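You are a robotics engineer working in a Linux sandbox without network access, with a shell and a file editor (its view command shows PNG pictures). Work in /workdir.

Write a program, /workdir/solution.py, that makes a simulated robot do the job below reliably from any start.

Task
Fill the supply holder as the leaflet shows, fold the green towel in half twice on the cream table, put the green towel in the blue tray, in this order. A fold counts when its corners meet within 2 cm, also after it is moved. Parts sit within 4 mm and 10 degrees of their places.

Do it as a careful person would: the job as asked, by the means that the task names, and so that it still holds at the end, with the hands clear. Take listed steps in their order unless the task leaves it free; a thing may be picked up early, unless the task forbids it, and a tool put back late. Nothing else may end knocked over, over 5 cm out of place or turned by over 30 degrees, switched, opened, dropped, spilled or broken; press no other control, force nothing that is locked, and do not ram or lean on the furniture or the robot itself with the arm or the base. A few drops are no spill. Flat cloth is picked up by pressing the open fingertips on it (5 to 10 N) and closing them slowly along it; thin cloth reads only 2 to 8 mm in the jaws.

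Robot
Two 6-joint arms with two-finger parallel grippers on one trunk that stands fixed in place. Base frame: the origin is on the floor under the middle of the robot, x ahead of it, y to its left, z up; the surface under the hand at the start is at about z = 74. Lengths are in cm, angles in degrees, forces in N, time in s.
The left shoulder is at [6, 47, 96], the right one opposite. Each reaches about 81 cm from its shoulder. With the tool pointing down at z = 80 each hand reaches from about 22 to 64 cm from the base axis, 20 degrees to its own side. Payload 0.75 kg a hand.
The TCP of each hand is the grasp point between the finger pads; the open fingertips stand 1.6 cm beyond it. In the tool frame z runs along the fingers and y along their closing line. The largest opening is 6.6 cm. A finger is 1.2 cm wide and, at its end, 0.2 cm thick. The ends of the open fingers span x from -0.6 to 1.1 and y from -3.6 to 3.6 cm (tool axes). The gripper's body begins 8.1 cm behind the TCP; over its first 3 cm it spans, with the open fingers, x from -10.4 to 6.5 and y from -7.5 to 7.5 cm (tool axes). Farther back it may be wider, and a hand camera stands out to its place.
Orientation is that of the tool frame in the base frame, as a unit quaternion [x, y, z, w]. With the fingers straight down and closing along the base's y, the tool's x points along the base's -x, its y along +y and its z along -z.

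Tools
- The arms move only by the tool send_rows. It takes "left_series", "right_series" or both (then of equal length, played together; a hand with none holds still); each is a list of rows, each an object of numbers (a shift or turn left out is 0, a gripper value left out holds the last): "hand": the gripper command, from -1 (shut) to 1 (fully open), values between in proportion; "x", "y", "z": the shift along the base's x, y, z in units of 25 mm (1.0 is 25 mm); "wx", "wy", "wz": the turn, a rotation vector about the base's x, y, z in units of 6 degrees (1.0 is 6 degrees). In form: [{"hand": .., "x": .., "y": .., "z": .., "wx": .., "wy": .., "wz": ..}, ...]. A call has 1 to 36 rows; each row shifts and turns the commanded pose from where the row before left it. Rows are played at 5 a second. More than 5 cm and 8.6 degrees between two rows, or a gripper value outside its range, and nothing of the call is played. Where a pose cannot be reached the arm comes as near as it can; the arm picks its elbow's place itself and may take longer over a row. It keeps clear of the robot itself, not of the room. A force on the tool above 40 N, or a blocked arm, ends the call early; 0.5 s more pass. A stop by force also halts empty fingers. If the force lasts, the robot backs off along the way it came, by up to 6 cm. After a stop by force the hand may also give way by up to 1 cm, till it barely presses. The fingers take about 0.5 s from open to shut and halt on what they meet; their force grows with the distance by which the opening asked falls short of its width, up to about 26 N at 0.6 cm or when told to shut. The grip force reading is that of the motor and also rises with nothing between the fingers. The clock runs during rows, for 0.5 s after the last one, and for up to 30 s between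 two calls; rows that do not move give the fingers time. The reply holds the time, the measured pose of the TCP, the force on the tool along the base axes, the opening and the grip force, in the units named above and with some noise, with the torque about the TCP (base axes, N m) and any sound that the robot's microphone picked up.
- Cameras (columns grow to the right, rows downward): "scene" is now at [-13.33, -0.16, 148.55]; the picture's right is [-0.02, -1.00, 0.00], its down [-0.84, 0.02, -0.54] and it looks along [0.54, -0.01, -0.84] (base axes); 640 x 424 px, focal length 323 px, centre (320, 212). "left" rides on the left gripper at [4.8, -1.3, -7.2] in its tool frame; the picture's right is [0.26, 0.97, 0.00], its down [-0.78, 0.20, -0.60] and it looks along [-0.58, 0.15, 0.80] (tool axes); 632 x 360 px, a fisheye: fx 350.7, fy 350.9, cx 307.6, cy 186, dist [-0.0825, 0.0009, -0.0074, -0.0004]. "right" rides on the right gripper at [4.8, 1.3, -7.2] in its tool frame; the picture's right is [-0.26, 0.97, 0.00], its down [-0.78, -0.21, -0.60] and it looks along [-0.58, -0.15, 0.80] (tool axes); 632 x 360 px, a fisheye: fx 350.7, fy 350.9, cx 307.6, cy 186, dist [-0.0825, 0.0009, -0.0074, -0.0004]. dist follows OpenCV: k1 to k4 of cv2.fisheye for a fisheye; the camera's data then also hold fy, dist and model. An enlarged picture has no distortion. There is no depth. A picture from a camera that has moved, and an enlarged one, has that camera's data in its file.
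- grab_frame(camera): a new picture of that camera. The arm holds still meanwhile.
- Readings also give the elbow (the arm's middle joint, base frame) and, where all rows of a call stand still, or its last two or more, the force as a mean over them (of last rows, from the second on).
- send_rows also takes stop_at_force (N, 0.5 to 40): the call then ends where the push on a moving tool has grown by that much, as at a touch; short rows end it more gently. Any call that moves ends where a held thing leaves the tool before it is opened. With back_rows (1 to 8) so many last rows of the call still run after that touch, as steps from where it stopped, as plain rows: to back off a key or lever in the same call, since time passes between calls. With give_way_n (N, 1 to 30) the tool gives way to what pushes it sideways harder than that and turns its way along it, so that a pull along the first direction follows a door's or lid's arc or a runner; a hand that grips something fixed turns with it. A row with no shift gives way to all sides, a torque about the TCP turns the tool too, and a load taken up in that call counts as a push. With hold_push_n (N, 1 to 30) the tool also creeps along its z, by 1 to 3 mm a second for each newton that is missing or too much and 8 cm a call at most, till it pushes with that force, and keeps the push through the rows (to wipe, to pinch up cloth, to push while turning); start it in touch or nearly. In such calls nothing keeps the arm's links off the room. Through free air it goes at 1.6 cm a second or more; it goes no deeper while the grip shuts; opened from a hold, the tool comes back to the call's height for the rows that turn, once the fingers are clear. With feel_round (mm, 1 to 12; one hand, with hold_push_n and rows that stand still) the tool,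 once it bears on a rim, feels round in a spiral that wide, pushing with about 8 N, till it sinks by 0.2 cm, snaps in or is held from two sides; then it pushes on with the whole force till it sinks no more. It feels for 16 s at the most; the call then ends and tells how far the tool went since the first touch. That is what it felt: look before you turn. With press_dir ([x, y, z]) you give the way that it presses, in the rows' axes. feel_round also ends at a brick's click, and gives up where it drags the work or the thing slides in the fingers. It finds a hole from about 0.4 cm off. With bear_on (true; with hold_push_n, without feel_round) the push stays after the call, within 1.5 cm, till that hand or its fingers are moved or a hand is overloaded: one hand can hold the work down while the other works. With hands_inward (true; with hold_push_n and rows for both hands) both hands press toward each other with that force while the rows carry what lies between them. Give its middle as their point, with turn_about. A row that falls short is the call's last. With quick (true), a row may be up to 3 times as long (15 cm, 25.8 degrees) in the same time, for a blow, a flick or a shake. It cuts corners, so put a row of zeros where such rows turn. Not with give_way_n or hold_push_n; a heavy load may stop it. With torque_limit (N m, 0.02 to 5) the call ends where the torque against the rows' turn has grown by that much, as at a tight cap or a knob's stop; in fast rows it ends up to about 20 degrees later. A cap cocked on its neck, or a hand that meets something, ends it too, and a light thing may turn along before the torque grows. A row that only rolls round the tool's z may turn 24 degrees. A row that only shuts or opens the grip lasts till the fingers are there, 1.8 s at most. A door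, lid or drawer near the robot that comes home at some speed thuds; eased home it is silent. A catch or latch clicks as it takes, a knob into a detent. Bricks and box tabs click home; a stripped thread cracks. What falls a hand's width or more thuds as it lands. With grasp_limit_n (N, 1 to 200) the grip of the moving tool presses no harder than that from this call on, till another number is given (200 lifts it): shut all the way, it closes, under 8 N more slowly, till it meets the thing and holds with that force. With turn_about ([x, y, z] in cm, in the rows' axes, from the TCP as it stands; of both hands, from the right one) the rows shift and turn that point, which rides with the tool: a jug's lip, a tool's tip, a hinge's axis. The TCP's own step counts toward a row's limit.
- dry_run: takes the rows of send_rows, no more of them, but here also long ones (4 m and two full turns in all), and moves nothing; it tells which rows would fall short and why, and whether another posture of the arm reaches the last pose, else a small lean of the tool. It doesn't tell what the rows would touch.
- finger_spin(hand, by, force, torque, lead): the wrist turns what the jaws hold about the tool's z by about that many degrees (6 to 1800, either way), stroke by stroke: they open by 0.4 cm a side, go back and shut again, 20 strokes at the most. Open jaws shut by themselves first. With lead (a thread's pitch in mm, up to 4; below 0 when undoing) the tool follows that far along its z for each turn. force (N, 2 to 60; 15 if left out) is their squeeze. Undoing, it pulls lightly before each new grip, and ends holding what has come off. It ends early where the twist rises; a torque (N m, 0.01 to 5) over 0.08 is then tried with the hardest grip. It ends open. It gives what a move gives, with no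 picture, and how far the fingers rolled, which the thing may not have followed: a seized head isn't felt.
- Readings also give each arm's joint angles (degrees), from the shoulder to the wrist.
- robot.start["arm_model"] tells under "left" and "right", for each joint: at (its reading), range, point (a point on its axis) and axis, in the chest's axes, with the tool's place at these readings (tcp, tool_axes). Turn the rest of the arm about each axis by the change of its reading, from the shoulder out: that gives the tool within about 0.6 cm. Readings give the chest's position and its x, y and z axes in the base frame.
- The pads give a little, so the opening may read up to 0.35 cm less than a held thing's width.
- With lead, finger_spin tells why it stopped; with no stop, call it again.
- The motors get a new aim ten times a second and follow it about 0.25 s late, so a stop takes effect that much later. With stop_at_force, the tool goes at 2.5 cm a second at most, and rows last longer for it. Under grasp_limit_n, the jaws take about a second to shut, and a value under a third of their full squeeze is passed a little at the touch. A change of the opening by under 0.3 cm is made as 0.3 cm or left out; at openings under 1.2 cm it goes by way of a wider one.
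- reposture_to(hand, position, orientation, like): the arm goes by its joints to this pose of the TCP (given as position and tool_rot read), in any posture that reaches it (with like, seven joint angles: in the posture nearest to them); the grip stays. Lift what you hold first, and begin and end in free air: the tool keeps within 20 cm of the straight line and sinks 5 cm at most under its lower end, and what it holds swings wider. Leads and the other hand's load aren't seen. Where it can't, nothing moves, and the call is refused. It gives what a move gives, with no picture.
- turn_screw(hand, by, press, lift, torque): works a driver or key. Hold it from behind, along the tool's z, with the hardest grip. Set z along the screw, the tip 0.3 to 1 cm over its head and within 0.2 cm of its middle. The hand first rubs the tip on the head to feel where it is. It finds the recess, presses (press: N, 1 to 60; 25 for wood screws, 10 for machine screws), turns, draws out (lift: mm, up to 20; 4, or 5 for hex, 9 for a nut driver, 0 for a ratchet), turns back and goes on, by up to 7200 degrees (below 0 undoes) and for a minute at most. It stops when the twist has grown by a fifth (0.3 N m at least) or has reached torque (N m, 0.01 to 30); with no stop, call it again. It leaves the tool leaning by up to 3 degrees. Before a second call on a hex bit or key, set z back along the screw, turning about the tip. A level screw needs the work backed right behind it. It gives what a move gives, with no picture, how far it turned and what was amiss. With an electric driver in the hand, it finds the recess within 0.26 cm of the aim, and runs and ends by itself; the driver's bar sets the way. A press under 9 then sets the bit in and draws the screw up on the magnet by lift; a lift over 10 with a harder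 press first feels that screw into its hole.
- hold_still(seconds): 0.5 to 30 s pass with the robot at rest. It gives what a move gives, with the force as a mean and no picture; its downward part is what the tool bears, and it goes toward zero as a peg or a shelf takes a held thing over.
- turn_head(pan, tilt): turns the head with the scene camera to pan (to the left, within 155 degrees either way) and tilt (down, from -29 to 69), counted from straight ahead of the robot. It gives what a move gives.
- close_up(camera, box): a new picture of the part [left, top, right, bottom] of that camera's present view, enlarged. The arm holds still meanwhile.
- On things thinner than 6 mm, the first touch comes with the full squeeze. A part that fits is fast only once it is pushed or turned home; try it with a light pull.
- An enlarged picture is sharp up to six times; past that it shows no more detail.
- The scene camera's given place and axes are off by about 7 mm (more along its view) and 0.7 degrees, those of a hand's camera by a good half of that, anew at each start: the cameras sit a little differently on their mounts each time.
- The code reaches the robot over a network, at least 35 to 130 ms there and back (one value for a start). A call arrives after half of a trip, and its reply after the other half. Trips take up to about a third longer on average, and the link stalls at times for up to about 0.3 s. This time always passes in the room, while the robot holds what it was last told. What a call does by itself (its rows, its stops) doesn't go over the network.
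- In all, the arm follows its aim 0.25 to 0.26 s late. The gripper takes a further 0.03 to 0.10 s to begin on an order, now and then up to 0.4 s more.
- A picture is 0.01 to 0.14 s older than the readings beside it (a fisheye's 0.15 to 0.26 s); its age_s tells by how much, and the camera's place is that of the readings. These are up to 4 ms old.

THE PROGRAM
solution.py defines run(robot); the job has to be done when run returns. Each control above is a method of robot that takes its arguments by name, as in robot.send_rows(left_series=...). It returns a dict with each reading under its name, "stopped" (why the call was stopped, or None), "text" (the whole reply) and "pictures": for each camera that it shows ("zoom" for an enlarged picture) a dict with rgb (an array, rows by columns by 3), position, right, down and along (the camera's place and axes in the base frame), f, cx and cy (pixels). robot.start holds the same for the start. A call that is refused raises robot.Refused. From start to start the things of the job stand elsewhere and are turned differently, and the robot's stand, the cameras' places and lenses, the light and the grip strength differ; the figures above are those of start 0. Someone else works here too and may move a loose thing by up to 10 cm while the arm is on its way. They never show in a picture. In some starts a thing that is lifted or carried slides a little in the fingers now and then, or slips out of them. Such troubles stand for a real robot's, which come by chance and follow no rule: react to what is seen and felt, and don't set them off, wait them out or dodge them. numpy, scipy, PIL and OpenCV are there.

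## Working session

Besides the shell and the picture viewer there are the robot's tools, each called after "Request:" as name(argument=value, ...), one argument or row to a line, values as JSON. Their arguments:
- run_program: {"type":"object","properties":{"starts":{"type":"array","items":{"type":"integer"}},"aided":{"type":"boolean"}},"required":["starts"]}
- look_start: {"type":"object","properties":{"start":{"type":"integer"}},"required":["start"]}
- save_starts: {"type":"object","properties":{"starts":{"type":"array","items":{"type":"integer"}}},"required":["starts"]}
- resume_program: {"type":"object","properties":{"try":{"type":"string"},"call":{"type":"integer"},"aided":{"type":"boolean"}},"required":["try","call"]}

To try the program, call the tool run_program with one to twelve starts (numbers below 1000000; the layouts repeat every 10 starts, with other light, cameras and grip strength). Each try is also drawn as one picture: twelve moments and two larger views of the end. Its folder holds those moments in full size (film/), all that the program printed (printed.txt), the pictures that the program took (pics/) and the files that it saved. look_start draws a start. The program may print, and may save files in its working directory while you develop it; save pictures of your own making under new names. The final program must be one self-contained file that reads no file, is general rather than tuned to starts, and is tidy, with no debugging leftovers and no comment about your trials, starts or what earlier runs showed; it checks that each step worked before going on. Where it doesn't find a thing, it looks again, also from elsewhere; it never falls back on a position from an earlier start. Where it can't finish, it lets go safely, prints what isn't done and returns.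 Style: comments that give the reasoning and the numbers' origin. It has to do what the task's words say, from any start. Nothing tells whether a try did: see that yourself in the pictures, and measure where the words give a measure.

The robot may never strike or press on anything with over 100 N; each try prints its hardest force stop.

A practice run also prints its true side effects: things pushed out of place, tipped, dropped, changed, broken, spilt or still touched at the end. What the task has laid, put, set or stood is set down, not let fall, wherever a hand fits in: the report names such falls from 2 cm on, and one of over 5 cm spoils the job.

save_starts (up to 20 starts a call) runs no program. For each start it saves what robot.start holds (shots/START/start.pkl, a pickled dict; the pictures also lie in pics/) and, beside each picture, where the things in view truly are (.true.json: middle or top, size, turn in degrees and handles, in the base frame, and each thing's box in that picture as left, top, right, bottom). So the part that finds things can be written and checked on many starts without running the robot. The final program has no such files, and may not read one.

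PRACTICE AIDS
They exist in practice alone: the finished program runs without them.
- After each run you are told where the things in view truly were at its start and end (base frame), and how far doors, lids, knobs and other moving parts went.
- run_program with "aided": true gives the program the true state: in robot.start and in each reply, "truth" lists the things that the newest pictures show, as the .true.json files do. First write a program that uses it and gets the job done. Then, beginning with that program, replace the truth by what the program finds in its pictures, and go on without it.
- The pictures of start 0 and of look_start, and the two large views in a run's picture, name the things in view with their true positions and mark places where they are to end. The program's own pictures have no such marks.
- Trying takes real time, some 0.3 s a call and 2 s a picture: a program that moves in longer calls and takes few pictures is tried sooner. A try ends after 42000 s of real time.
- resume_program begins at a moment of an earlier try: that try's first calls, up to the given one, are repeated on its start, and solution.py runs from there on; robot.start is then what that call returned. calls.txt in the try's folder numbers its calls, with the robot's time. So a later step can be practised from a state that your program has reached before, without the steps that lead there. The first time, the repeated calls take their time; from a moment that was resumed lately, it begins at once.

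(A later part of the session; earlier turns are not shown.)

```bash
cd /workdir && cat src/20_robot.py src/90_main.py
```

```text
# ---------------------------------------------------------------- arms

def finger_rings(opening):
    """Cross-sections of both fingers from tip to root, in tool axes, four corners each (measured in side views)."""
    sections = [(1.7, -0.5, 0.75, 0.0, 0.25), (0.85, -0.75, 0.95, 0.0, 0.5), (0.0, -1.0, 1.1, 0.0, 0.8),
                (-1.0, -1.35, 1.3, 0.05, 1.2), (-2.0, -1.7, 1.5, 0.1, 1.6), (-3.0, -2.15, 1.8, 0.15, 2.0),
                (-4.0, -2.6, 2.1, 0.2, 2.3), (-5.5, -3.1, 2.8, 0.3, 2.7)]   # z, x from, x to, inner and outer face
    return np.array([[[[x, side * (opening / 2 + y), z] for x in (x0, x1) for y in (inner, outer)]
                      for z, x0, x1, inner, outer in sections] for side in (-1, 1)])


def hand_points(opening):
    """Points on the outside of the hand, in tool axes: fingers, their rail, and the cameras on both sides."""
    rings = finger_rings(opening)
    boxes = [([-2, -7.6, -9.8], [2, 7.6, -7.3]), ([2, -2.3, -9.4], [6.4, 2.3, -7.0]), ([-12, -2.3, -13.8], [-7, 2.3, -9.4])]
    solid = [np.stack(np.meshgrid(*(np.linspace(a, b, int((b - a) / 1.5) + 2) for a, b in zip(*box))), -1) for box in boxes]
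    return np.vstack([p.reshape(-1, 3) for p in [rings, (rings[:, :, 1] + rings[:, :, 3]) / 2] + solid])


def tool(yaw=0.0, lean=0.0):
    """Tool axes: fingers down, the hand leaning back towards the robot by lean, all turned about the vertical by yaw."""
    return rot([0, 0, yaw]) @ rot([0, -lean, 0]) @ DOWN


def tips(xy, height, axes):
    """The pose that has the middle of the fingertips this high over the table."""
    return at(xy, TABLE + height) - TIP * axes[:, 2], axes


class Arm:
    """One arm: its kinematics and what has been learned of the error of its readings.

    'True' poses are in the frame of the scene camera, in which everything is located.
    """

    JOINTS = [0, 1, 3, 4, 5, 6]    # the third of the seven listed joints is locked
    REACH = 59.3                   # shoulder to wrist: 60.6 when stretched, less a margin
    WRIST = 20.0                   # wrist to TCP (arm model)
    # Degrees that each joint's command has to go back before friction lets the joint follow. Measured by
    # reversing them, and taken a little low so as not to overshoot; the shoulder's holds at 50 cm of reach.
    PLAY = np.array([0.35, 1.3, 0.9, 0.2, 0.1, 0.0])

    def __init__(self, rig, side):
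        self.rig, self.side = rig, side
        self.sign = 1 if side == "left" else -1
        self.model = rig.state["arm_model"][side]
        self.chest = np.array(rig.state["chest position"], float)
        self.shoulder = self.chest + self.model["point"][1]
        self.sightings = []        # (read TCP, Jacobian, error as turn and shift)
        self.mount = None          # true less given place of the hand camera, tool axes
        self.lead = np.zeros(6)    # where each joint's command stands in its play, from -1 to 1

    def reading(self, name):
        return self.rig.state[f"{self.side}_{name}"]

    @property
    def width(self):
        return self.reading("grip_width")

    def read_pose(self):
        return np.array(self.reading("position"), float), Rotation.from_quat(self.reading("tool_rot")).as_matrix()

    def _kinematics(self, angles):
        """TCP, tool axes, and the Jacobian (turn, shift) per degree of each joint."""
        m, turn, shift, axes, points = self.model, np.eye(3), self.chest, [], []
        for j in self.JOINTS:
            axis, point = np.array(m["axis"][j]), np.array(m["point"][j])
            axes.append(turn @ axis)
            points.append(turn @ point + shift)
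            step = rot(axis * (angles[j] - m["at"][j]))
            shift, turn = shift + turn @ (point - step @ point), turn @ step
        tcp, axes = turn @ m["tcp"] + shift, np.array(axes)
        jacobian = np.hstack([axes, np.radians(np.cross(axes, tcp - np.array(points)))]).T
        return tcp, turn @ np.array(m["tool_axes"]).T, jacobian

    def _jacobian_at(self, pos, axes):
        angles = np.array(self.reading("joint angles"), float)
        for _ in range(25):
            tcp, tool, jacobian = self._kinematics(angles)
            miss = np.r_[rotvec(axes @ tool.T), pos - tcp]
            if norm(miss) < 0.3:
                break
            step = np.linalg.solve(jacobian.T @ jacobian + 1e-3 * np.eye(6), jacobian.T @ miss)
            angles[self.JOINTS] += step / max(1, np.abs(step).max() / 20)
        return jacobian

    @staticmethod
    def _covariance(a, b):
        """Prior of the error at two poses: offsets of the joints (the wrist's are the large ones),
        the scene camera's own error, and a part that changes over a hand's length or two."""
        joints = np.diag(np.square([1.0, 1.0, 1.0, 4.0, 2.0, 3.0]))
        common = np.diag(np.square([0.5] * 3 + [1.0] * 3))
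        local = np.diag(np.square([0.5] * 3 + [0.35] * 3)) * np.exp(-0.5 * (norm(a[0] - b[0]) / 15) ** 2)
        return a[1] @ joints @ b[1].T + common + local

    def learn(self, pos, axes):
        """Note that the tool is truly at this pose now."""
        read_pos, read_axes = self.read_pose()
        error = np.r_[rotvec(axes @ read_axes.T), pos - read_pos]
        self.sightings = [s for s in self.sightings if norm(s[0] - read_pos) > 2.5]
        self.sightings.append((read_pos, self._jacobian_at(read_pos, read_axes), error))
        play = np.diag(np.square([0.35] * 3 + [0.15] * 3) .tolist() * len(self.sightings))
        gram = np.block([[self._covariance(a, b) for b in self.sightings] for a in self.sightings])
        self.weights = np.linalg.solve(gram + play, np.concatenate([s[2] for s in self.sightings]))

    def error(self, pos, axes):
        """Expected error (turn, shift) of the readings at a pose: a Gaussian process over the sightings."""
        if not self.sightings:
            return np.zeros(6)
        here = (pos, self._jacobian_at(pos, axes))
        return np.hstack([self._covariance(here, s) for s in self.sightings]) @ self.weights

    def pose(self):
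        """Best estimate of the true pose."""
        pos, axes = self.read_pose()
        error = self.error(pos, axes)
        return pos + error[3:], rot(error[:3]) @ axes

    def to_reading(self, pos, axes):
        """What the arm will read when it is truly at this pose."""
        error = np.zeros(6)
        for _ in range(2):
            error = self.error(pos - error[3:], rot(-error[:3]) @ axes)
        return pos - error[3:], rot(-error[:3]) @ axes

    def reaches(self, pos, axes):
        pos, axes = self.to_reading(np.asarray(pos, float), axes)
        return norm(pos - self.WRIST * axes[:, 2] - self.shoulder) < self.REACH

    def reachable(self, xy, height, axes):
        """The fingertips' pose, with the hand leaning back towards the robot as far as the reach asks."""
        for lean in range(0, 31, 2):
            pose = tips(xy, height, rot([0, -lean, 0]) @ axes)
            if self.reaches(*pose):
                break
        return pose

    def look(self):
        """A hand picture, its camera placed by the best estimate; view.tcp and view.tool are the pose with it."""
        self.rig.call("hold_still", seconds=0.5)  # the picture is up to 0.26 s old: let the arm settle
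        return self.view(self.rig.call("grab_frame", camera=self.side)["pictures"][self.side])

    def view(self, picture):
        view, (read_pos, read_axes) = View(picture), self.read_pose()
        if self.mount is not None:
            view.pos = view.pos + read_axes @ self.mount
        view = view.moved(self.error(read_pos, read_axes), read_pos)
        view.tcp, view.tool = self.pose()
        return view

    def correct(self, change):
        """Learn from a picture whose camera had to be moved by change (about the TCP) to fit."""
        pos, axes = self.pose()
        self.learn(pos + change[3:], rot(change[:3]) @ axes)

    def go(self, *poses, **options):
        return self.rig.move({self: poses}, **options)

    def can_go(self, *poses):
        """Whether the robot itself expects to get through these poses."""
        reply = self.rig.robot.dry_run(**{f"{self.side}_series": [row(leg) for leg in self.legs(poses)]})
        return not reply.get(f"{self.side} hand would fall short")

    def legs(self, poses):
        """The (turn, shift) from each of these true poses to the next, beginning where the tool is."""
        read = [self.read_pose()] + [self.to_reading(np.asarray(p, float), r) for p, r in poses]
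        return [np.r_[rotvec(b[1] @ a[1].T), b[0] - a[0]] for a, b in zip(read, read[1:])]

    def rows(self, steps):
        """Rows for these steps (turn, shift), with the play added for each joint that reverses."""
        angles, rows = np.array(self.reading("joint angles"), float), []
        for step in steps:
            tcp, _, jacobian = self._kinematics(angles)
            turns = np.linalg.solve(jacobian.T @ jacobian + 1e-5 * np.eye(6), jacobian.T @ step).clip(-20, 20)
            angles[self.JOINTS] += turns
            cross = np.clip(self.lead + np.clip(turns / 0.08, -1, 1), -1, 1) - self.lead
            self.lead += cross
            play = self.PLAY * [1, norm((tcp - self.shoulder)[:2]) / 50, 1, 1, 1, 1]
            rows.append(row(step + jacobian @ (cross * play / 2)))
        return rows

    def nudge(self, point, shift, down=0.0):
        """Shift a point of the tool (tool axes) sideways by a few millimetres while the tool sinks by down.

        The shift is left to the wrist, whose play is the smallest: half a centimetre tilts the tool by under
        two degrees, and shoulder and elbow need not reverse. A small roll to and fro keeps the wrist from sticking.
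        """
        axes = self.pose()[1]
        wrist = self._kinematics(np.array(self.reading("joint angles"), float))[2][:, 3:5]
        moves = wrist[3:] + np.radians(np.cross(wrist[:3].T, axes @ point)).T
        step = wrist @ np.linalg.lstsq(moves[:2], shift[:2], rcond=0.1)[0].clip(-3, 3) - np.r_[0, 0, 0, UP * down]
        roll = np.r_[2 * self.read_pose()[1][:, 2], 0, 0, 0]
        return self.send(self.rows([step / 2 + roll, step / 2 - roll]))["stopped"]

    def send(self, rows, **options):
        return self.rig.call("send_rows", **{f"{self.side}_series": rows}, **options)

    def grip(self, width, rows=3, **options):
        return self.send([{"hand": hand_value(width)}] + [{}] * (rows - 1), **options)


def hand_value(width):
    """Gripper command for an opening in cm."""
    return float(np.clip(2 * width / FULL - 1, -1, 1))


def row(step):
    """A row of send_rows from a turn in degrees and a shift in cm."""
    return dict(zip(("wx", "wy", "wz", "x", "y", "z"), (np.asarray(step, float) / np.repeat([6, 2.5], 3)).tolist()))


SCENE_PIVOT = np.array([50.0, 0.0, TABLE])


class Rig:
    """The robot with its latest readings."""

    def __init__(self, robot):
        self.robot, self.state = robot, dict(robot.start)
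        self.left, self.right = Arm(self, "left"), Arm(self, "right")
        self.frame = None                 # the scene camera's whole view, for aiming its enlargements
        self.scene_error = np.zeros(6)    # its true less its given place: turn about SCENE_PIVOT, shift

    def call(self, name, **arguments):
        reply = getattr(self.robot, name)(**arguments)
        self.state.update(reply)
        return reply

    def move(self, paths, speed=15.0, opening=None, **options):
        """Lead one or both tools through lists of true poses, at speed cm/s. Returns why it stopped, or None."""
        steps = {arm: [] for arm in paths}
        for legs in zip(*(arm.legs(poses) for arm, poses in paths.items())):
            # Five rows a second; 3.4 cm and 6 degrees a row leave room for the play under the rows' limit.
            count = int(np.ceil(max(max(norm(leg[3:]) * 5 / min(speed, 17), norm(leg[:3]) / 6, 2) for leg in legs)))
            for arm, leg in zip(paths, legs):
                steps[arm] += [leg / count] * count
        series = {arm: arm.rows(steps[arm]) for arm in paths}
        for rows in series.values():
            if opening is not None:
                rows[0]["hand"] = hand_value(opening)
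        total = len(next(iter(series.values())))
        for first in range(0, total, 36):
            part = {f"{arm.side}_series": rows[first:first + 36] for arm, rows in series.items()}
            stopped = self.call("send_rows", **part, **options)["stopped"]
            if stopped:
                return stopped
        return None

    def park(self):
        """Both hands up and to the sides, where they hide nothing from the scene camera."""
        self.move({arm: [([25, arm.sign * 50, 108], DOWN)] for arm in (self.left, self.right)}, speed=20)

    def withdraw(self):
        """Let go of anything in the fingers, go straight up out of the way of things, and park."""
        arms = (self.left, self.right)
        for arm in arms:
            arm.grip(FULL)
        self.move({arm: [(at(pos, max(pos[2], TABLE + 14)), axes)] for arm in arms for pos, axes in [arm.pose()]}, 12)
        self.park()

    def aim_head(self, pan, tilt):
        self.call("turn_head", pan=pan, tilt=tilt)
        self.call("hold_still", seconds=0.5)
        self.frame = View(self.call("grab_frame", camera="scene")["pictures"]["scene"])

    def zoom(self, points, margin=4):
        """An enlarged scene picture that shows these points."""
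        frame = self.frame.moved(self.scene_error, SCENE_PIVOT)
        uv = frame.project(np.asarray(points, float).reshape(-1, 3))
        low = np.clip(uv.min(0) - margin, 0, frame.size - 20)
        high = np.clip(uv.max(0) + margin, low + 19, frame.size - 1)
        reply = self.call("close_up", camera="scene", box=[int(v) for v in np.r_[low, high]])
        return View(reply["pictures"]["zoom"]).moved(self.scene_error, SCENE_PIVOT)


def persist(rig, step, *arguments, tries=3):
    """Do a step, starting it afresh with empty, parked hands after each setback."""
    for _ in range(tries):
        try:
            return step(*arguments)
        except Setback as setback:
            reason = str(setback)
            print(f"Setback: {reason}.")
            log('SETBACK',reason) #DEV
            rig.withdraw()
    raise Trouble(reason)

# ---------------------------------------------------------------- the job

def survey(rig):
    """Clear the view, correct the scene camera, and find what stays put: holder, leaflet and table edge."""
    rig.park()
    rig.aim_head(*HEAD_VIEWS[0])
    overview = rig.zoom(OVERVIEW)
    holder, tray = look_for(rig, find_holder, "the holder", overview), look_for(rig, find_tray, "the tray", overview)
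    holder = level_scene(rig, holder, tray, overview.pos)[0]
    overview = overview.moved(rig.scene_error, SCENE_PIVOT)
    seats, leaflet = look_for(rig, find_leaflet, "the leaflet", overview)
    table_edge = look_for(rig, find_table_edge, "the table's edge", overview)
    return Filler(rig, holder, leaflet, seats), Folder(rig, table_edge, tray)


def run(robot):
    rig = Rig(robot)
    to_do = ["fill the holder", "fold the towel once", "fold it again", "put it in the tray"]
    try:
        filler, folder = survey(rig)
        persist(rig, filler.calibrate)
        if not SKIP_FILL: #DEV
            filler.fill()
        to_do.pop(0)
        for step in (folder.first_fold, folder.second_fold):
            persist(rig, step)
            to_do.pop(0)
        persist(rig, folder.transfer)
        folder.check_stowed()
        print("All done.")
    except (Trouble, robot.Refused) as trouble:
        log('TROUBLE',trouble) #DEV
        rig.withdraw()
        print(f"Stopped: {trouble}. Not done: {'; '.join(to_do)}.")
```

```bash
cd /workdir && cat src/50_fill.py src/40_survey.py
```

```text
# ---------------------------------------------------------------- filling the holder

PAD = np.array([0.12, 0.0, 0.7])   # the middle of the finger pads, tool axes
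GRIP = 20                          # N: holds the parts against the push into their seats and spares the bottle


class Filler:
    """Puts the parts into the holder with the left hand."""

    def __init__(self, rig, holder, leaflet, seats):
        self.rig, self.arm, self.holder, self.leaflet, self.seats = rig, rig.left, holder, leaflet, seats
        self.parts = {}      # by name, where last seen
        self.seated = set()

    def seat(self, part):
        """Where the part's foot belongs."""
        return self.holder.world([*self.seats[part.name][:2], Holder.FLOOR])

    def others(self, part):
        return [p for name, p in self.parts.items() if name != part.name]

    def survey(self):
        """Find the parts on the table, with the hands parked."""
        view = self.rig.zoom(self.holder.pos + block([-26, -16, 0], [16, 24, 6]))
        feet = area(self.holder.pos, 28, TABLE)
        feet = feet[view.inside(view.project(feet))]
        for part in PARTS:
            if part.name not in self.seated:
                found = locate(view, part, feet)
                log(part.name,found and found.pos) #DEV
                if found:
                    self.parts[part.name] = found
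                else:
                    self.parts.pop(part.name, None)

    def calibrate(self):
        """Learn the left arm's error: roughly from the towel's checks, then from the holder itself."""
        self.survey()
        first_sighting(self.arm, look_for(self.rig, find_towel, "the towel"))
        self.arm.go((self.holder.world([0, 0, 12]), tool(0, 10)))
        if not sight_thing(self.arm, self.arm.look(), self.holder, 1.4, list(self.parts.values())):
            raise Setback("the left hand's camera does not recognise the holder")

    @staticmethod
    def grip_height(part):
        """Of the pads over the part's foot: the fingertips have to stay above the rail when it is in a pocket."""
        return 1.9 if part.name.endswith("spool") else 2.7

    @staticmethod
    def opening(part):
        return min(2 * part.radius + 2.0, 6.5)

    def grasp_pose(self, part, foot, axes):
        return foot + UP * self.grip_height(part) - axes @ PAD, axes

    @staticmethod
    def clearance(pose, points, obstacles):
        return min(thing.distance(pose[0] + points @ pose[1].T).min() for thing in obstacles)

    def plans(self, part):
        """Tool axes for picking the part up and for setting it down, the roomiest pairs first.

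        Both have the same lean, so that the part stays upright; a lean also gives reach.
        """
        obstacles, found = self.others(part) + [self.holder, self.leaflet], []
        front = heading(self.holder.axes[:, 0])
        for lean in (10, 15, 20, 25, 0):
            choices = []
            for foot, opening, yaws in ((part.pos, self.opening(part), range(-100, 101, 10)),
                                        (self.seat(part), 2 * part.radius + 0.9, range(-40, 41, 10))):
                poses = {yaw: self.grasp_pose(part, foot, tool(front + yaw, lean)) for yaw in yaws}
                choices.append([(min(self.clearance(pose, hand_points(opening), obstacles), 1.0) - 0.004 * abs(yaw), pose[1])
                                for yaw, pose in poses.items() if self.arm.reaches(pose[0] + UP * 5, pose[1])])
            found += [(min(a, b) + 0.3 * (a + b) - 0.01 * abs(lean - 10), pick, place)
                      for (a, pick), (b, place) in itertools.product(*choices)]
        found.sort(key=lambda plan: -plan[0])
        log('plans',[(round(s,2),rotvec(a@DOWN.T).round(),rotvec(b@DOWN.T).round()) for s,a,b in found[:1]]) #DEV
        return [plan[1:] for plan in found]

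    def travel(self, pos, axes, held=None, opening=None):
        """Up, across and down, no higher than is needed to clear the things on the way by 1.5 cm."""
        now, now_axes = self.arm.pose()
        points, obstacles = hand_points(opening or self.arm.width), list(self.parts.values())
        if held:
            points = np.vstack([points, held.world(ring([0, 0, 0], held.radius, 1.0)[:, :3]), held.pos])
            obstacles = self.others(held)
        turn, shares = rotvec(axes @ now_axes.T), np.linspace(0, 1, int(norm(pos - now)) + 4)
        way = np.vstack([at(now + t * (pos - now), 0) + points @ (rot(t * turn) @ now_axes).T for t in shares])
        height = min(now[2], pos[2])
        while min(thing.distance(way + UP * height).min() for thing in obstacles + [self.holder]) < 1.5:
            height += 0.5
        stopped = self.arm.go((at(now, max(height, now[2])), now_axes), (at(pos, max(height, pos[2])), axes), (pos, axes),
                              speed=17, opening=opening)
        log(' travel',round(height-TABLE,1),self.arm.pose()[0]-pos,stopped) #DEV
        self.check_grip(held)
        if norm(self.arm.pose()[0] - pos) > 2:   # the high corner of the way was just out of reach
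            self.arm.go((pos, axes), speed=10)

    def check_grip(self, held):
        if held and abs(self.arm.width - 2 * held.radius) > 0.8:
            raise Setback(f"the {held.name} is not in the fingers")

    def sight_held(self, view, held):
        """The held part in tool axes, from a hand picture; None if it doesn't show where it should."""
        part = held.posed(view.tcp + view.tool @ held.pos, view.tool @ held.axes)
        mask = finger_mask(self.arm, view, 5)
        pivot = part.world([0, 0, self.grip_height(part)])
        change, share = align(view, part, [3, 3, 0, 0.3, 0.3, 0.3], (20, 14, 9, 6, 4, 3, 2), pivot, others=[self.holder], mask=mask)
        part = part.moved(change, pivot)
        log(' held',change,round(share,2),part.axes[:,2]) #DEV
        return part.posed(view.tool.T @ (part.pos - view.tcp), view.tool.T @ part.axes)

    def in_room(self, held):
        tcp, axes = self.arm.pose()
        return held.posed(tcp + axes @ held.pos, axes @ held.axes)

    def hover(self, part):
        """Get the open hand over the part, following it if it has been moved. Returns it as seen from there
        and the tool axes for picking it up and for setting it down."""
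        for _ in range(3):
            pick, place = self.plans(part)[0]
            above = at(self.grasp_pose(part, part.pos, pick)[0], TABLE + part.height + 3.5)
            self.travel(above, pick, opening=self.opening(part))
            view = self.arm.look()
            mask = finger_mask(self.arm, view)
            seen = locate(view, part, area(part.pos, 11, TABLE), self.others(part) + [self.holder], mask, lift=0.4)
            log(' seen',seen and seen.pos-part.pos) #DEV
            keep(view,[seen or part],[],mask) #DEV
            if seen is None:
                break
            if norm(seen.pos - part.pos) < 1.5:
                return seen, pick, place
            part = self.parts[part.name] = seen.levelled()
        raise Setback(f"the {part.name} is no longer where it was")

    def pick(self, part):
        """Take the part up; returns it in tool axes, and the tool axes for setting it down."""
        arm = self.arm
        seen, pick, place = self.hover(part)
        pos, _ = self.grasp_pose(part, seen.pos, pick)
        arm.go((at(pos, arm.pose()[0][2] - 1), pick), (pos + UP, pick), speed=10)
        arm.go((pos, pick), speed=5)
        miss = pos - arm.pose()[0]
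        log(' at',miss) #DEV
        if norm(miss[:2]) > 0.2:
            arm.nudge(PAD, miss)
        tcp, axes = arm.pose()
        arm.grip(0, rows=5, grasp_limit_n=GRIP)
        log(' grip',arm.width,arm.pose()[0]-pos) #DEV
        held = seen.posed(axes.T @ (seen.pos - tcp) * [1, 0, 1], axes.T)
        self.check_grip(held)
        return held, place

    def sight(self, held):
        view = self.arm.look()
        held = self.sight_held(view, held)
        sight_thing(self.arm, view, self.holder, 0.6, self.others(held) + [self.in_room(held)])
        log(' foot',self.in_room(held).pos-self.seat(held),'true',tfoot(self.rig,held)) #DEV
        return held

    def lower(self, held, rim):
        """Steer the part down into its seat in small steps, till it bears on something.

        The seats leave 0.17 cm of room a side. The arm is soft, so the push is gentle as long as the command
        is no more than 0.6 cm ahead of the part; on the rim, it then drops in as soon as it is steered right.
        """
        seat, ahead, stalls = self.seat(held), 0.0, 0
        for _ in range(22):
            miss = self.in_room(held).pos - seat
            over, off = miss[2] - rim, norm(miss[:2])
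            if over > 0.7:
                down = over - 0.4
            elif over > -0.3:
                down = 0.3 if off < 0.12 + 0.3 * max(over, 0) or over < 0.1 else 0.0
            else:
                down = np.clip(miss[2] + 0.2, 0.3, 0.6)
            down = min(down, max(0.6 - ahead, 0) if over < 0.15 else 9)
            stalls += ahead > 0.45
            log('   step',miss,round(down,2),round(ahead,2),self.arm.reading('force')) #DEV
            if miss[2] < 0.1 or stalls > (0 if miss[2] < 0.4 else 4):
                return
            self.arm.nudge(held.pos, -miss * (0.8 if off > 0.06 else 0), down)
            self.check_grip(held)
            sunk = miss[2] - (self.in_room(held).pos - seat)[2]
            ahead = max(ahead + down - sunk, 0) if over - sunk < 0.15 else 0.0

    def place(self, held, axes):
        arm, seat = self.arm, self.seat(held)
        rim = (Holder.PEG_TOP if held.name.endswith("spool") else Holder.RAIL_TOP) - Holder.FLOOR
        self.travel(seat + UP * (rim + 1.7) - axes @ held.pos, axes, held)
        held = self.sight(held)
        for _ in range(5):
            part = self.in_room(held)
            if norm((part.pos - seat)[:2]) > 0.8 or part.axes[2, 2] < 0.997 or part.pos[2] < seat[2] + rim + 0.3:
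                tcp, now = arm.pose()
                axes = rot(np.degrees(np.cross(part.axes[:, 2], UP))) @ now
                pos = seat + UP * (rim + 1.0) - axes @ held.pos
                arm.go((at(tcp, pos[2] + 0.8), now), (pos + 0.8 * UP, axes), (pos, axes), speed=6)
                held = self.sight(held)
            self.lower(held, rim)
            held = self.sight(held)
            if self.in_room(held).pos[2] < seat[2] + 0.4:
                break
            log(' RETRY') #DEV
        arm.grip(2 * held.radius + 0.9, rows=3)
        tcp, now = arm.pose()
        arm.go((tcp + UP * (held.height - self.grip_height(held) + 2.5), now), speed=10)
        self.parts[held.name] = held.posed(seat, np.eye(3))
        self.seated.add(held.name)

    def fetch(self, part, fresh):
        if next(fresh, True):
            self.survey()
        if part.name not in self.parts:
            raise Setback(f"cannot find the {part.name}")
        self.place(*self.pick(self.parts[part.name]))

    def fill(self):
        for part in PARTS:
            log('==',part.name) #DEV
            persist(self.rig, self.fetch, part, iter([False]), tries=4)
        self.rig.withdraw()
        view = self.rig.zoom(self.holder.world(block([-2, -12, 0], [14, 12, 8])))
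        for part in PARTS:
            seen = locate(view, part, area(self.seat(part), 2, self.seat(part)[2]), self.others(part) + [self.holder])
            log('CHECK',part.name,seen and seen.pos-self.seat(part),tfoot(self.rig,part)) #DEV

# ---------------------------------------------------------------- finding the things

WORK_AREA = ([15, -65], [100, 65])                # the table top as far as the arms reach, and some more
OVERVIEW = [[22, 56, TABLE], [22, -50, TABLE], [90, 60, TABLE + 14], [90, -50, TABLE]]
HEAD_VIEWS = [(5, 50), (20, 46), (-10, 54)]       # pan and tilt; the first shows all of WORK_AREA
TOWEL_SIZE = np.array([28.0, 40.0])               # flat, along x and y (measured in the scene camera's pictures)


class Leaflet(Solid):
    """The leaflet as an obstacle: a sheet on its foot line, leaning back by at least 15 degrees."""

    def __init__(self, left, right):
        back = np.cross(unit(left - right), UP)
        super().__init__((left + right) / 2, np.column_stack([back, unit(left - right), UP]) @ rot([0, 15, 0]))
        self.half = norm(left - right) / 2

    def gap(self, points):
        return box_gap(points, [0, -self.half, -5], [20, self.half, 29])


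def block(low, high):
    """The eight corners of a box."""
    return np.array(list(itertools.product(*zip(low, high))), float)


def rectangles(view, colour, z, size):
    """Patches of a colour that might be a level rectangle of this size (long, short), the likeliest first:
    the middle of each, and axes with x along its long side."""
    plan, found = Plan(*WORK_AREA, 0.3, z), []
    for contour in blobs(plan.draw(view, colour_map(view, colour)) > 0.4, close=2, least=0.4 * np.prod(size) / 0.09):
        middle, sides, angle = cv2.minAreaRect(contour)
        misfit = norm(np.log(np.sort(sides)[::-1] * plan.cell / size)) + 1 - cv2.contourArea(contour) / np.prod(sides)
        yaw = angle + (90 if sides[1] > sides[0] else 0)
        found.append((misfit, at(plan.place(middle), TABLE), rot([0, 0, (yaw + 90) % 180 - 90])))
    return [f[1:] for f in sorted(found, key=lambda f: f[0]) if f[0] < 1.0]


def fit_in_scene(view, thing):
    """The thing moved to where a scene picture shows it, and the share of its edges found there.

    Its known size tells its distance, so its height over the table shows the camera's own error.
    """
    start = rough_shift(view, thing, 1.6)
    change, share = align(view, thing, [0.5, 0.5, 6, 2, 2, 1.5], (12, 8, 6, 4, 3, 2), start=start)
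    return thing.moved(change, thing.pos), share


def find_holder(rig, overview):
    size = [Holder.WIDTH, Holder.DEPTH]
    for middle, _ in rectangles(overview, "wood", TABLE + 1, size)[:3]:
        view = rig.zoom(middle + block([-11, -15, 0], [11, 15, 4]))
        for middle, axes in rectangles(view, "wood", TABLE + 1, size)[:1]:
            ways = [axes @ rot([0, 0, turn]) for turn in (90, -90)]
            holder, share = max((fit_in_scene(view, Holder(middle - way[:, 0] * size[1] / 2, way)) for way in ways),
                                key=lambda fit: fit[1])
            if share > 0.5:
                return holder
    return None


def find_tray(rig, overview):
    for middle, _ in rectangles(overview, "blue", TABLE + 2, 2 * Tray.HALF + 1)[:2]:
        view = rig.zoom(middle + block([-19, -16, 0], [19, 16, 4]))
        for middle, axes in rectangles(view, "blue", TABLE + 2, 2 * Tray.HALF + 1)[:1]:
            tray, share = fit_in_scene(view, Tray(middle, axes))
            if share > 0.4:
                return tray
    return None


def find_table_edge(rig, overview):
    """x of the table's near edge in front of the robot, or of as much of it as the robot's stand lets be seen."""
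    plan = Plan([15, -22], [60, 22], 0.25, TABLE)
    top = cv2.morphologyEx((plan.draw(overview, colour_map(overview, "cream")) > 0.5).astype(np.uint8), cv2.MORPH_OPEN, disc(1))
    return plan.low[0] + plan.cell * np.percentile(top.argmax(1)[top.any(1)], 30) if top.any() else None


def read_panel(view, contour):
    """If the patch is the leaflet's drawing of the filled holder from above: which part is at which seat."""
    hull = cv2.convexHull(contour)
    corners = cv2.approxPolyDP(hull, 0.04 * cv2.arcLength(hull, True), True)[:, 0].astype(np.float32)
    if len(corners) != 4 or cv2.contourArea(contour) < 0.85 * cv2.contourArea(hull):
        return None
    corners = corners[[np.argmax(corners @ way) for way in ([-1, 1], [1, 1], [1, -1], [-1, -1])]]
    half, depth = Holder.WIDTH / 2, Holder.DEPTH   # the drawing has the pockets at the bottom, the pegs at the top
    to_picture = cv2.getPerspectiveTransform(np.float32([[0, half], [0, -half], [depth, -half], [depth, half]]), corners)
    seats = Holder.PEGS + Holder.POCKETS
    match = np.zeros((len(PARTS), len(seats)))
    for (i, part), (j, seat) in itertools.product(enumerate(PARTS), enumerate(seats)):
        on_peg = j < len(Holder.PEGS)
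        if on_peg == part.name.endswith("spool") and (on_peg or part.radius < seat[2]):
            circle = ring([*seat[:2], 0], 0.3 if part.top_radius < 1 else 0.72 * part.radius)[:, :2]
            uv = cv2.perspectiveTransform(circle[None].astype(np.float32), to_picture)[0]
            shade = sample(colour_map(view, part.colour), uv)
            if part.colour == "orange":   # the bottle's white shoulder is larger than its cap, and not like wood
                uv = cv2.perspectiveTransform(ring([*seat[:2], 0], 1.15)[None, :, :2].astype(np.float32), to_picture)[0]
                shade = np.minimum(sample(colour_map(view, "white") + colour_map(view, "cream"), uv), 1)
            match[i, j] = shade.mean()
    chosen = linear_sum_assignment(-match)
    if np.sort(match[chosen])[1] < 0.4 or match[chosen].min() == 0:   # five clear ones also settle the sixth
        return None
    return {PARTS[i].name: seats[j] for i, j in zip(*chosen)}


def find_leaflet(rig, overview):
    """The seat of each part as the leaflet shows it, and the leaflet itself; None if it cannot be read."""
    def drawings(view, least):
        for contour in blobs(colour_map(view, "wood") > 0.3, close=1, least=least):
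            shape = filled(cv2.convexHull(contour), view.rgb.shape)
            size = np.sqrt(shape.sum())
            around = cv2.dilate(shape, disc(0.15 * size + 1)) > cv2.dilate(shape, disc(0.05 * size))
            if colour_map(view, "white")[around].mean() > 0.4:
                yield contour

    found = list(drawings(overview, 60))
    if not found:
        return None
    view = rig.zoom(overview.on_plane(np.vstack(found), TABLE), margin=18)
    pixels = view.rgb.reshape(-1, 3)
    view.maps["table"] = np.median(pixels[pixels.min(1) > np.median(pixels.min(1))], axis=0) * CREAM / PAPER
    for contour in drawings(view, 1000):
        seats = read_panel(view, contour)
        if seats:
            sheet = max(blobs(colour_map(view, "white") > 0.5, close=3),
                        key=lambda c: cv2.pointPolygonTest(c, contour.mean(0), True))
            ground = view.on_plane(sheet, TABLE)
            hull = ground[cv2.convexHull(ground[:, :2].astype(np.float32), returnPoints=False)[:, 0]]
            sides = list(zip(hull, np.roll(hull, -1, axis=0)))   # anticlockwise: the near ones run from left to right
            start, end = max(sides, key=lambda side: side[0][1] - side[1][1])
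            way = unit(end - start)
            foot = (ground - start)[np.abs((ground - start) @ np.cross(UP, way)) < 2] @ way
            return seats, Leaflet(start + foot.min() * way, start + foot.max() * way)
    return None


class Towel:
    """The towel as a scene picture shows it from above: its green pattern, its outline, and the outline's
    corners (near left, near right, far right, far left)."""

    def __init__(self, view, rough):
        self.view, self.plan = view, Plan(rough.min(0) - 12, rough.max(0) + 12, 0.1, TABLE + 0.1)
        self.pattern = self.plan.draw(view, greenness(view.rgb))
        checks = filled(blobs(self.pattern > 0.05, close=10)[0], self.plan.shape)
        # Its pale stripes reach up to 0.7 cm beyond the green checks, and are a tenth greener than the table.
        top = blur(self.plan.draw(view, view.rgb), 0.8) + 2
        tint = np.log(top[..., 1] / top[..., 0])
        bare = self.plan.draw(view, colour_map(view, "cream")) * (1 - cv2.dilate(checks, disc(9)))
        tint -= blur(tint * bare, 20) / (blur(bare, 20) + 1e-6)
        cloth = checks | (tint > 0.06) & (top.min(2) > 30) & cv2.dilate(checks, disc(7))
        self.outline = self.plan.place(blobs(cv2.morphologyEx(cloth, cv2.MORPH_OPEN, disc(1)), close=10)[0])
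        self.middle = (self.outline.min(0) + self.outline.max(0)) / 2
        angle = cv2.minAreaRect(self.outline[:, :2].astype(np.float32))[2]
        self.axes = rot([0, 0, (angle + 45) % 90 - 45])
        ways = np.array([[-1, 1, 0], [-1, -1, 0], [1, -1, 0], [1, 1, 0]]) @ self.axes.T
        self.corners = self.outline[np.argmax(self.outline @ ways.T, axis=0)]
        self.size = np.ptp(np.percentile(self.outline @ self.axes, [8, 92], axis=0), axis=0)[:2]

    def edge(self, point, way, half=1.2):
        """Where a path 2 * half wide through point, going that way, leaves the towel."""
        offsets = self.outline - at(point, self.plan.z)
        along = offsets[np.abs(offsets @ np.cross(UP, way)) < half] @ way
        return at(point, TABLE) + way * along.max()


def find_towel(rig, overview):
    plan = Plan(*WORK_AREA, 0.3, TABLE)
    for contour in blobs(plan.draw(overview, colour_map(overview, "green")) > 0.4, close=4, least=60 / 0.09)[:1]:
        rough = plan.place(contour)
        return Towel(rig.zoom(block(rough.min(0) - [3, 3, 0], rough.max(0) + [3, 3, 2])), rough)
    return None


def look_for(rig, finder, what, overview=None):
    """Run a finder on a picture of the table; failing that, clear the view and try with the head turned."""
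    found = finder(rig, overview or rig.zoom(OVERVIEW))
    for head in HEAD_VIEWS if found is None else ():
        rig.park()
        rig.aim_head(*head)
        found = finder(rig, rig.zoom(OVERVIEW))
        if found is not None:
            if head != HEAD_VIEWS[0]:
                rig.aim_head(*HEAD_VIEWS[0])
            break
    if found is None:
        raise Trouble(f"cannot find {what}")
    return found


def level_scene(rig, holder, tray, eye):
    """Correct the scene camera, along its view and about the forward axis, so that both things stand on the table."""
    places = np.array([holder.world([Holder.DEPTH / 2, 0, 0]), tray.pos])
    along = unit(SCENE_PIVOT - eye)
    slopes = np.c_[np.radians(places[:, 1] - SCENE_PIVOT[1]), [along[2]] * 2]
    roll, shift = np.linalg.solve(slopes.T @ slopes + np.diag([0.1, 0.02]), slopes.T @ (TABLE - places[:, 2]))
    rig.scene_error = np.r_[roll, 0, 0, shift * along]
    return [thing.moved(rig.scene_error, SCENE_PIVOT).levelled() for thing in (holder, tray)]


def locate(view, part, feet, others=(), mask=None, lift=0.0):
    """The part standing at the best of these places, or None. lift is how far its height may be off."""
    part = part.posed(part.pos, np.eye(3))
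    foot, score = best_foot(view, part, feet, mask)
    if score < 0.55:
        return None
    part = part.posed(foot, np.eye(3))
    pixels = view.focal[0] / norm(foot - view.pos)   # per cm
    reaches = [max(k * pixels, 2) for k in (0.4, 0.25, 0.15, 0.08, 0.05)]
    change, share = align(view, part, [0, 0, 0, 0.5, 0.5, lift], reaches, others=others, mask=mask)
    return part.moved(change, foot) if share > 0.35 else None


def area(middle, half, z, cell=0.5):
    """A list of places on a level grid round middle."""
    return Plan(middle[:2] - half, middle[:2] + half + cell, cell, z).points.reshape(-1, 3)
```

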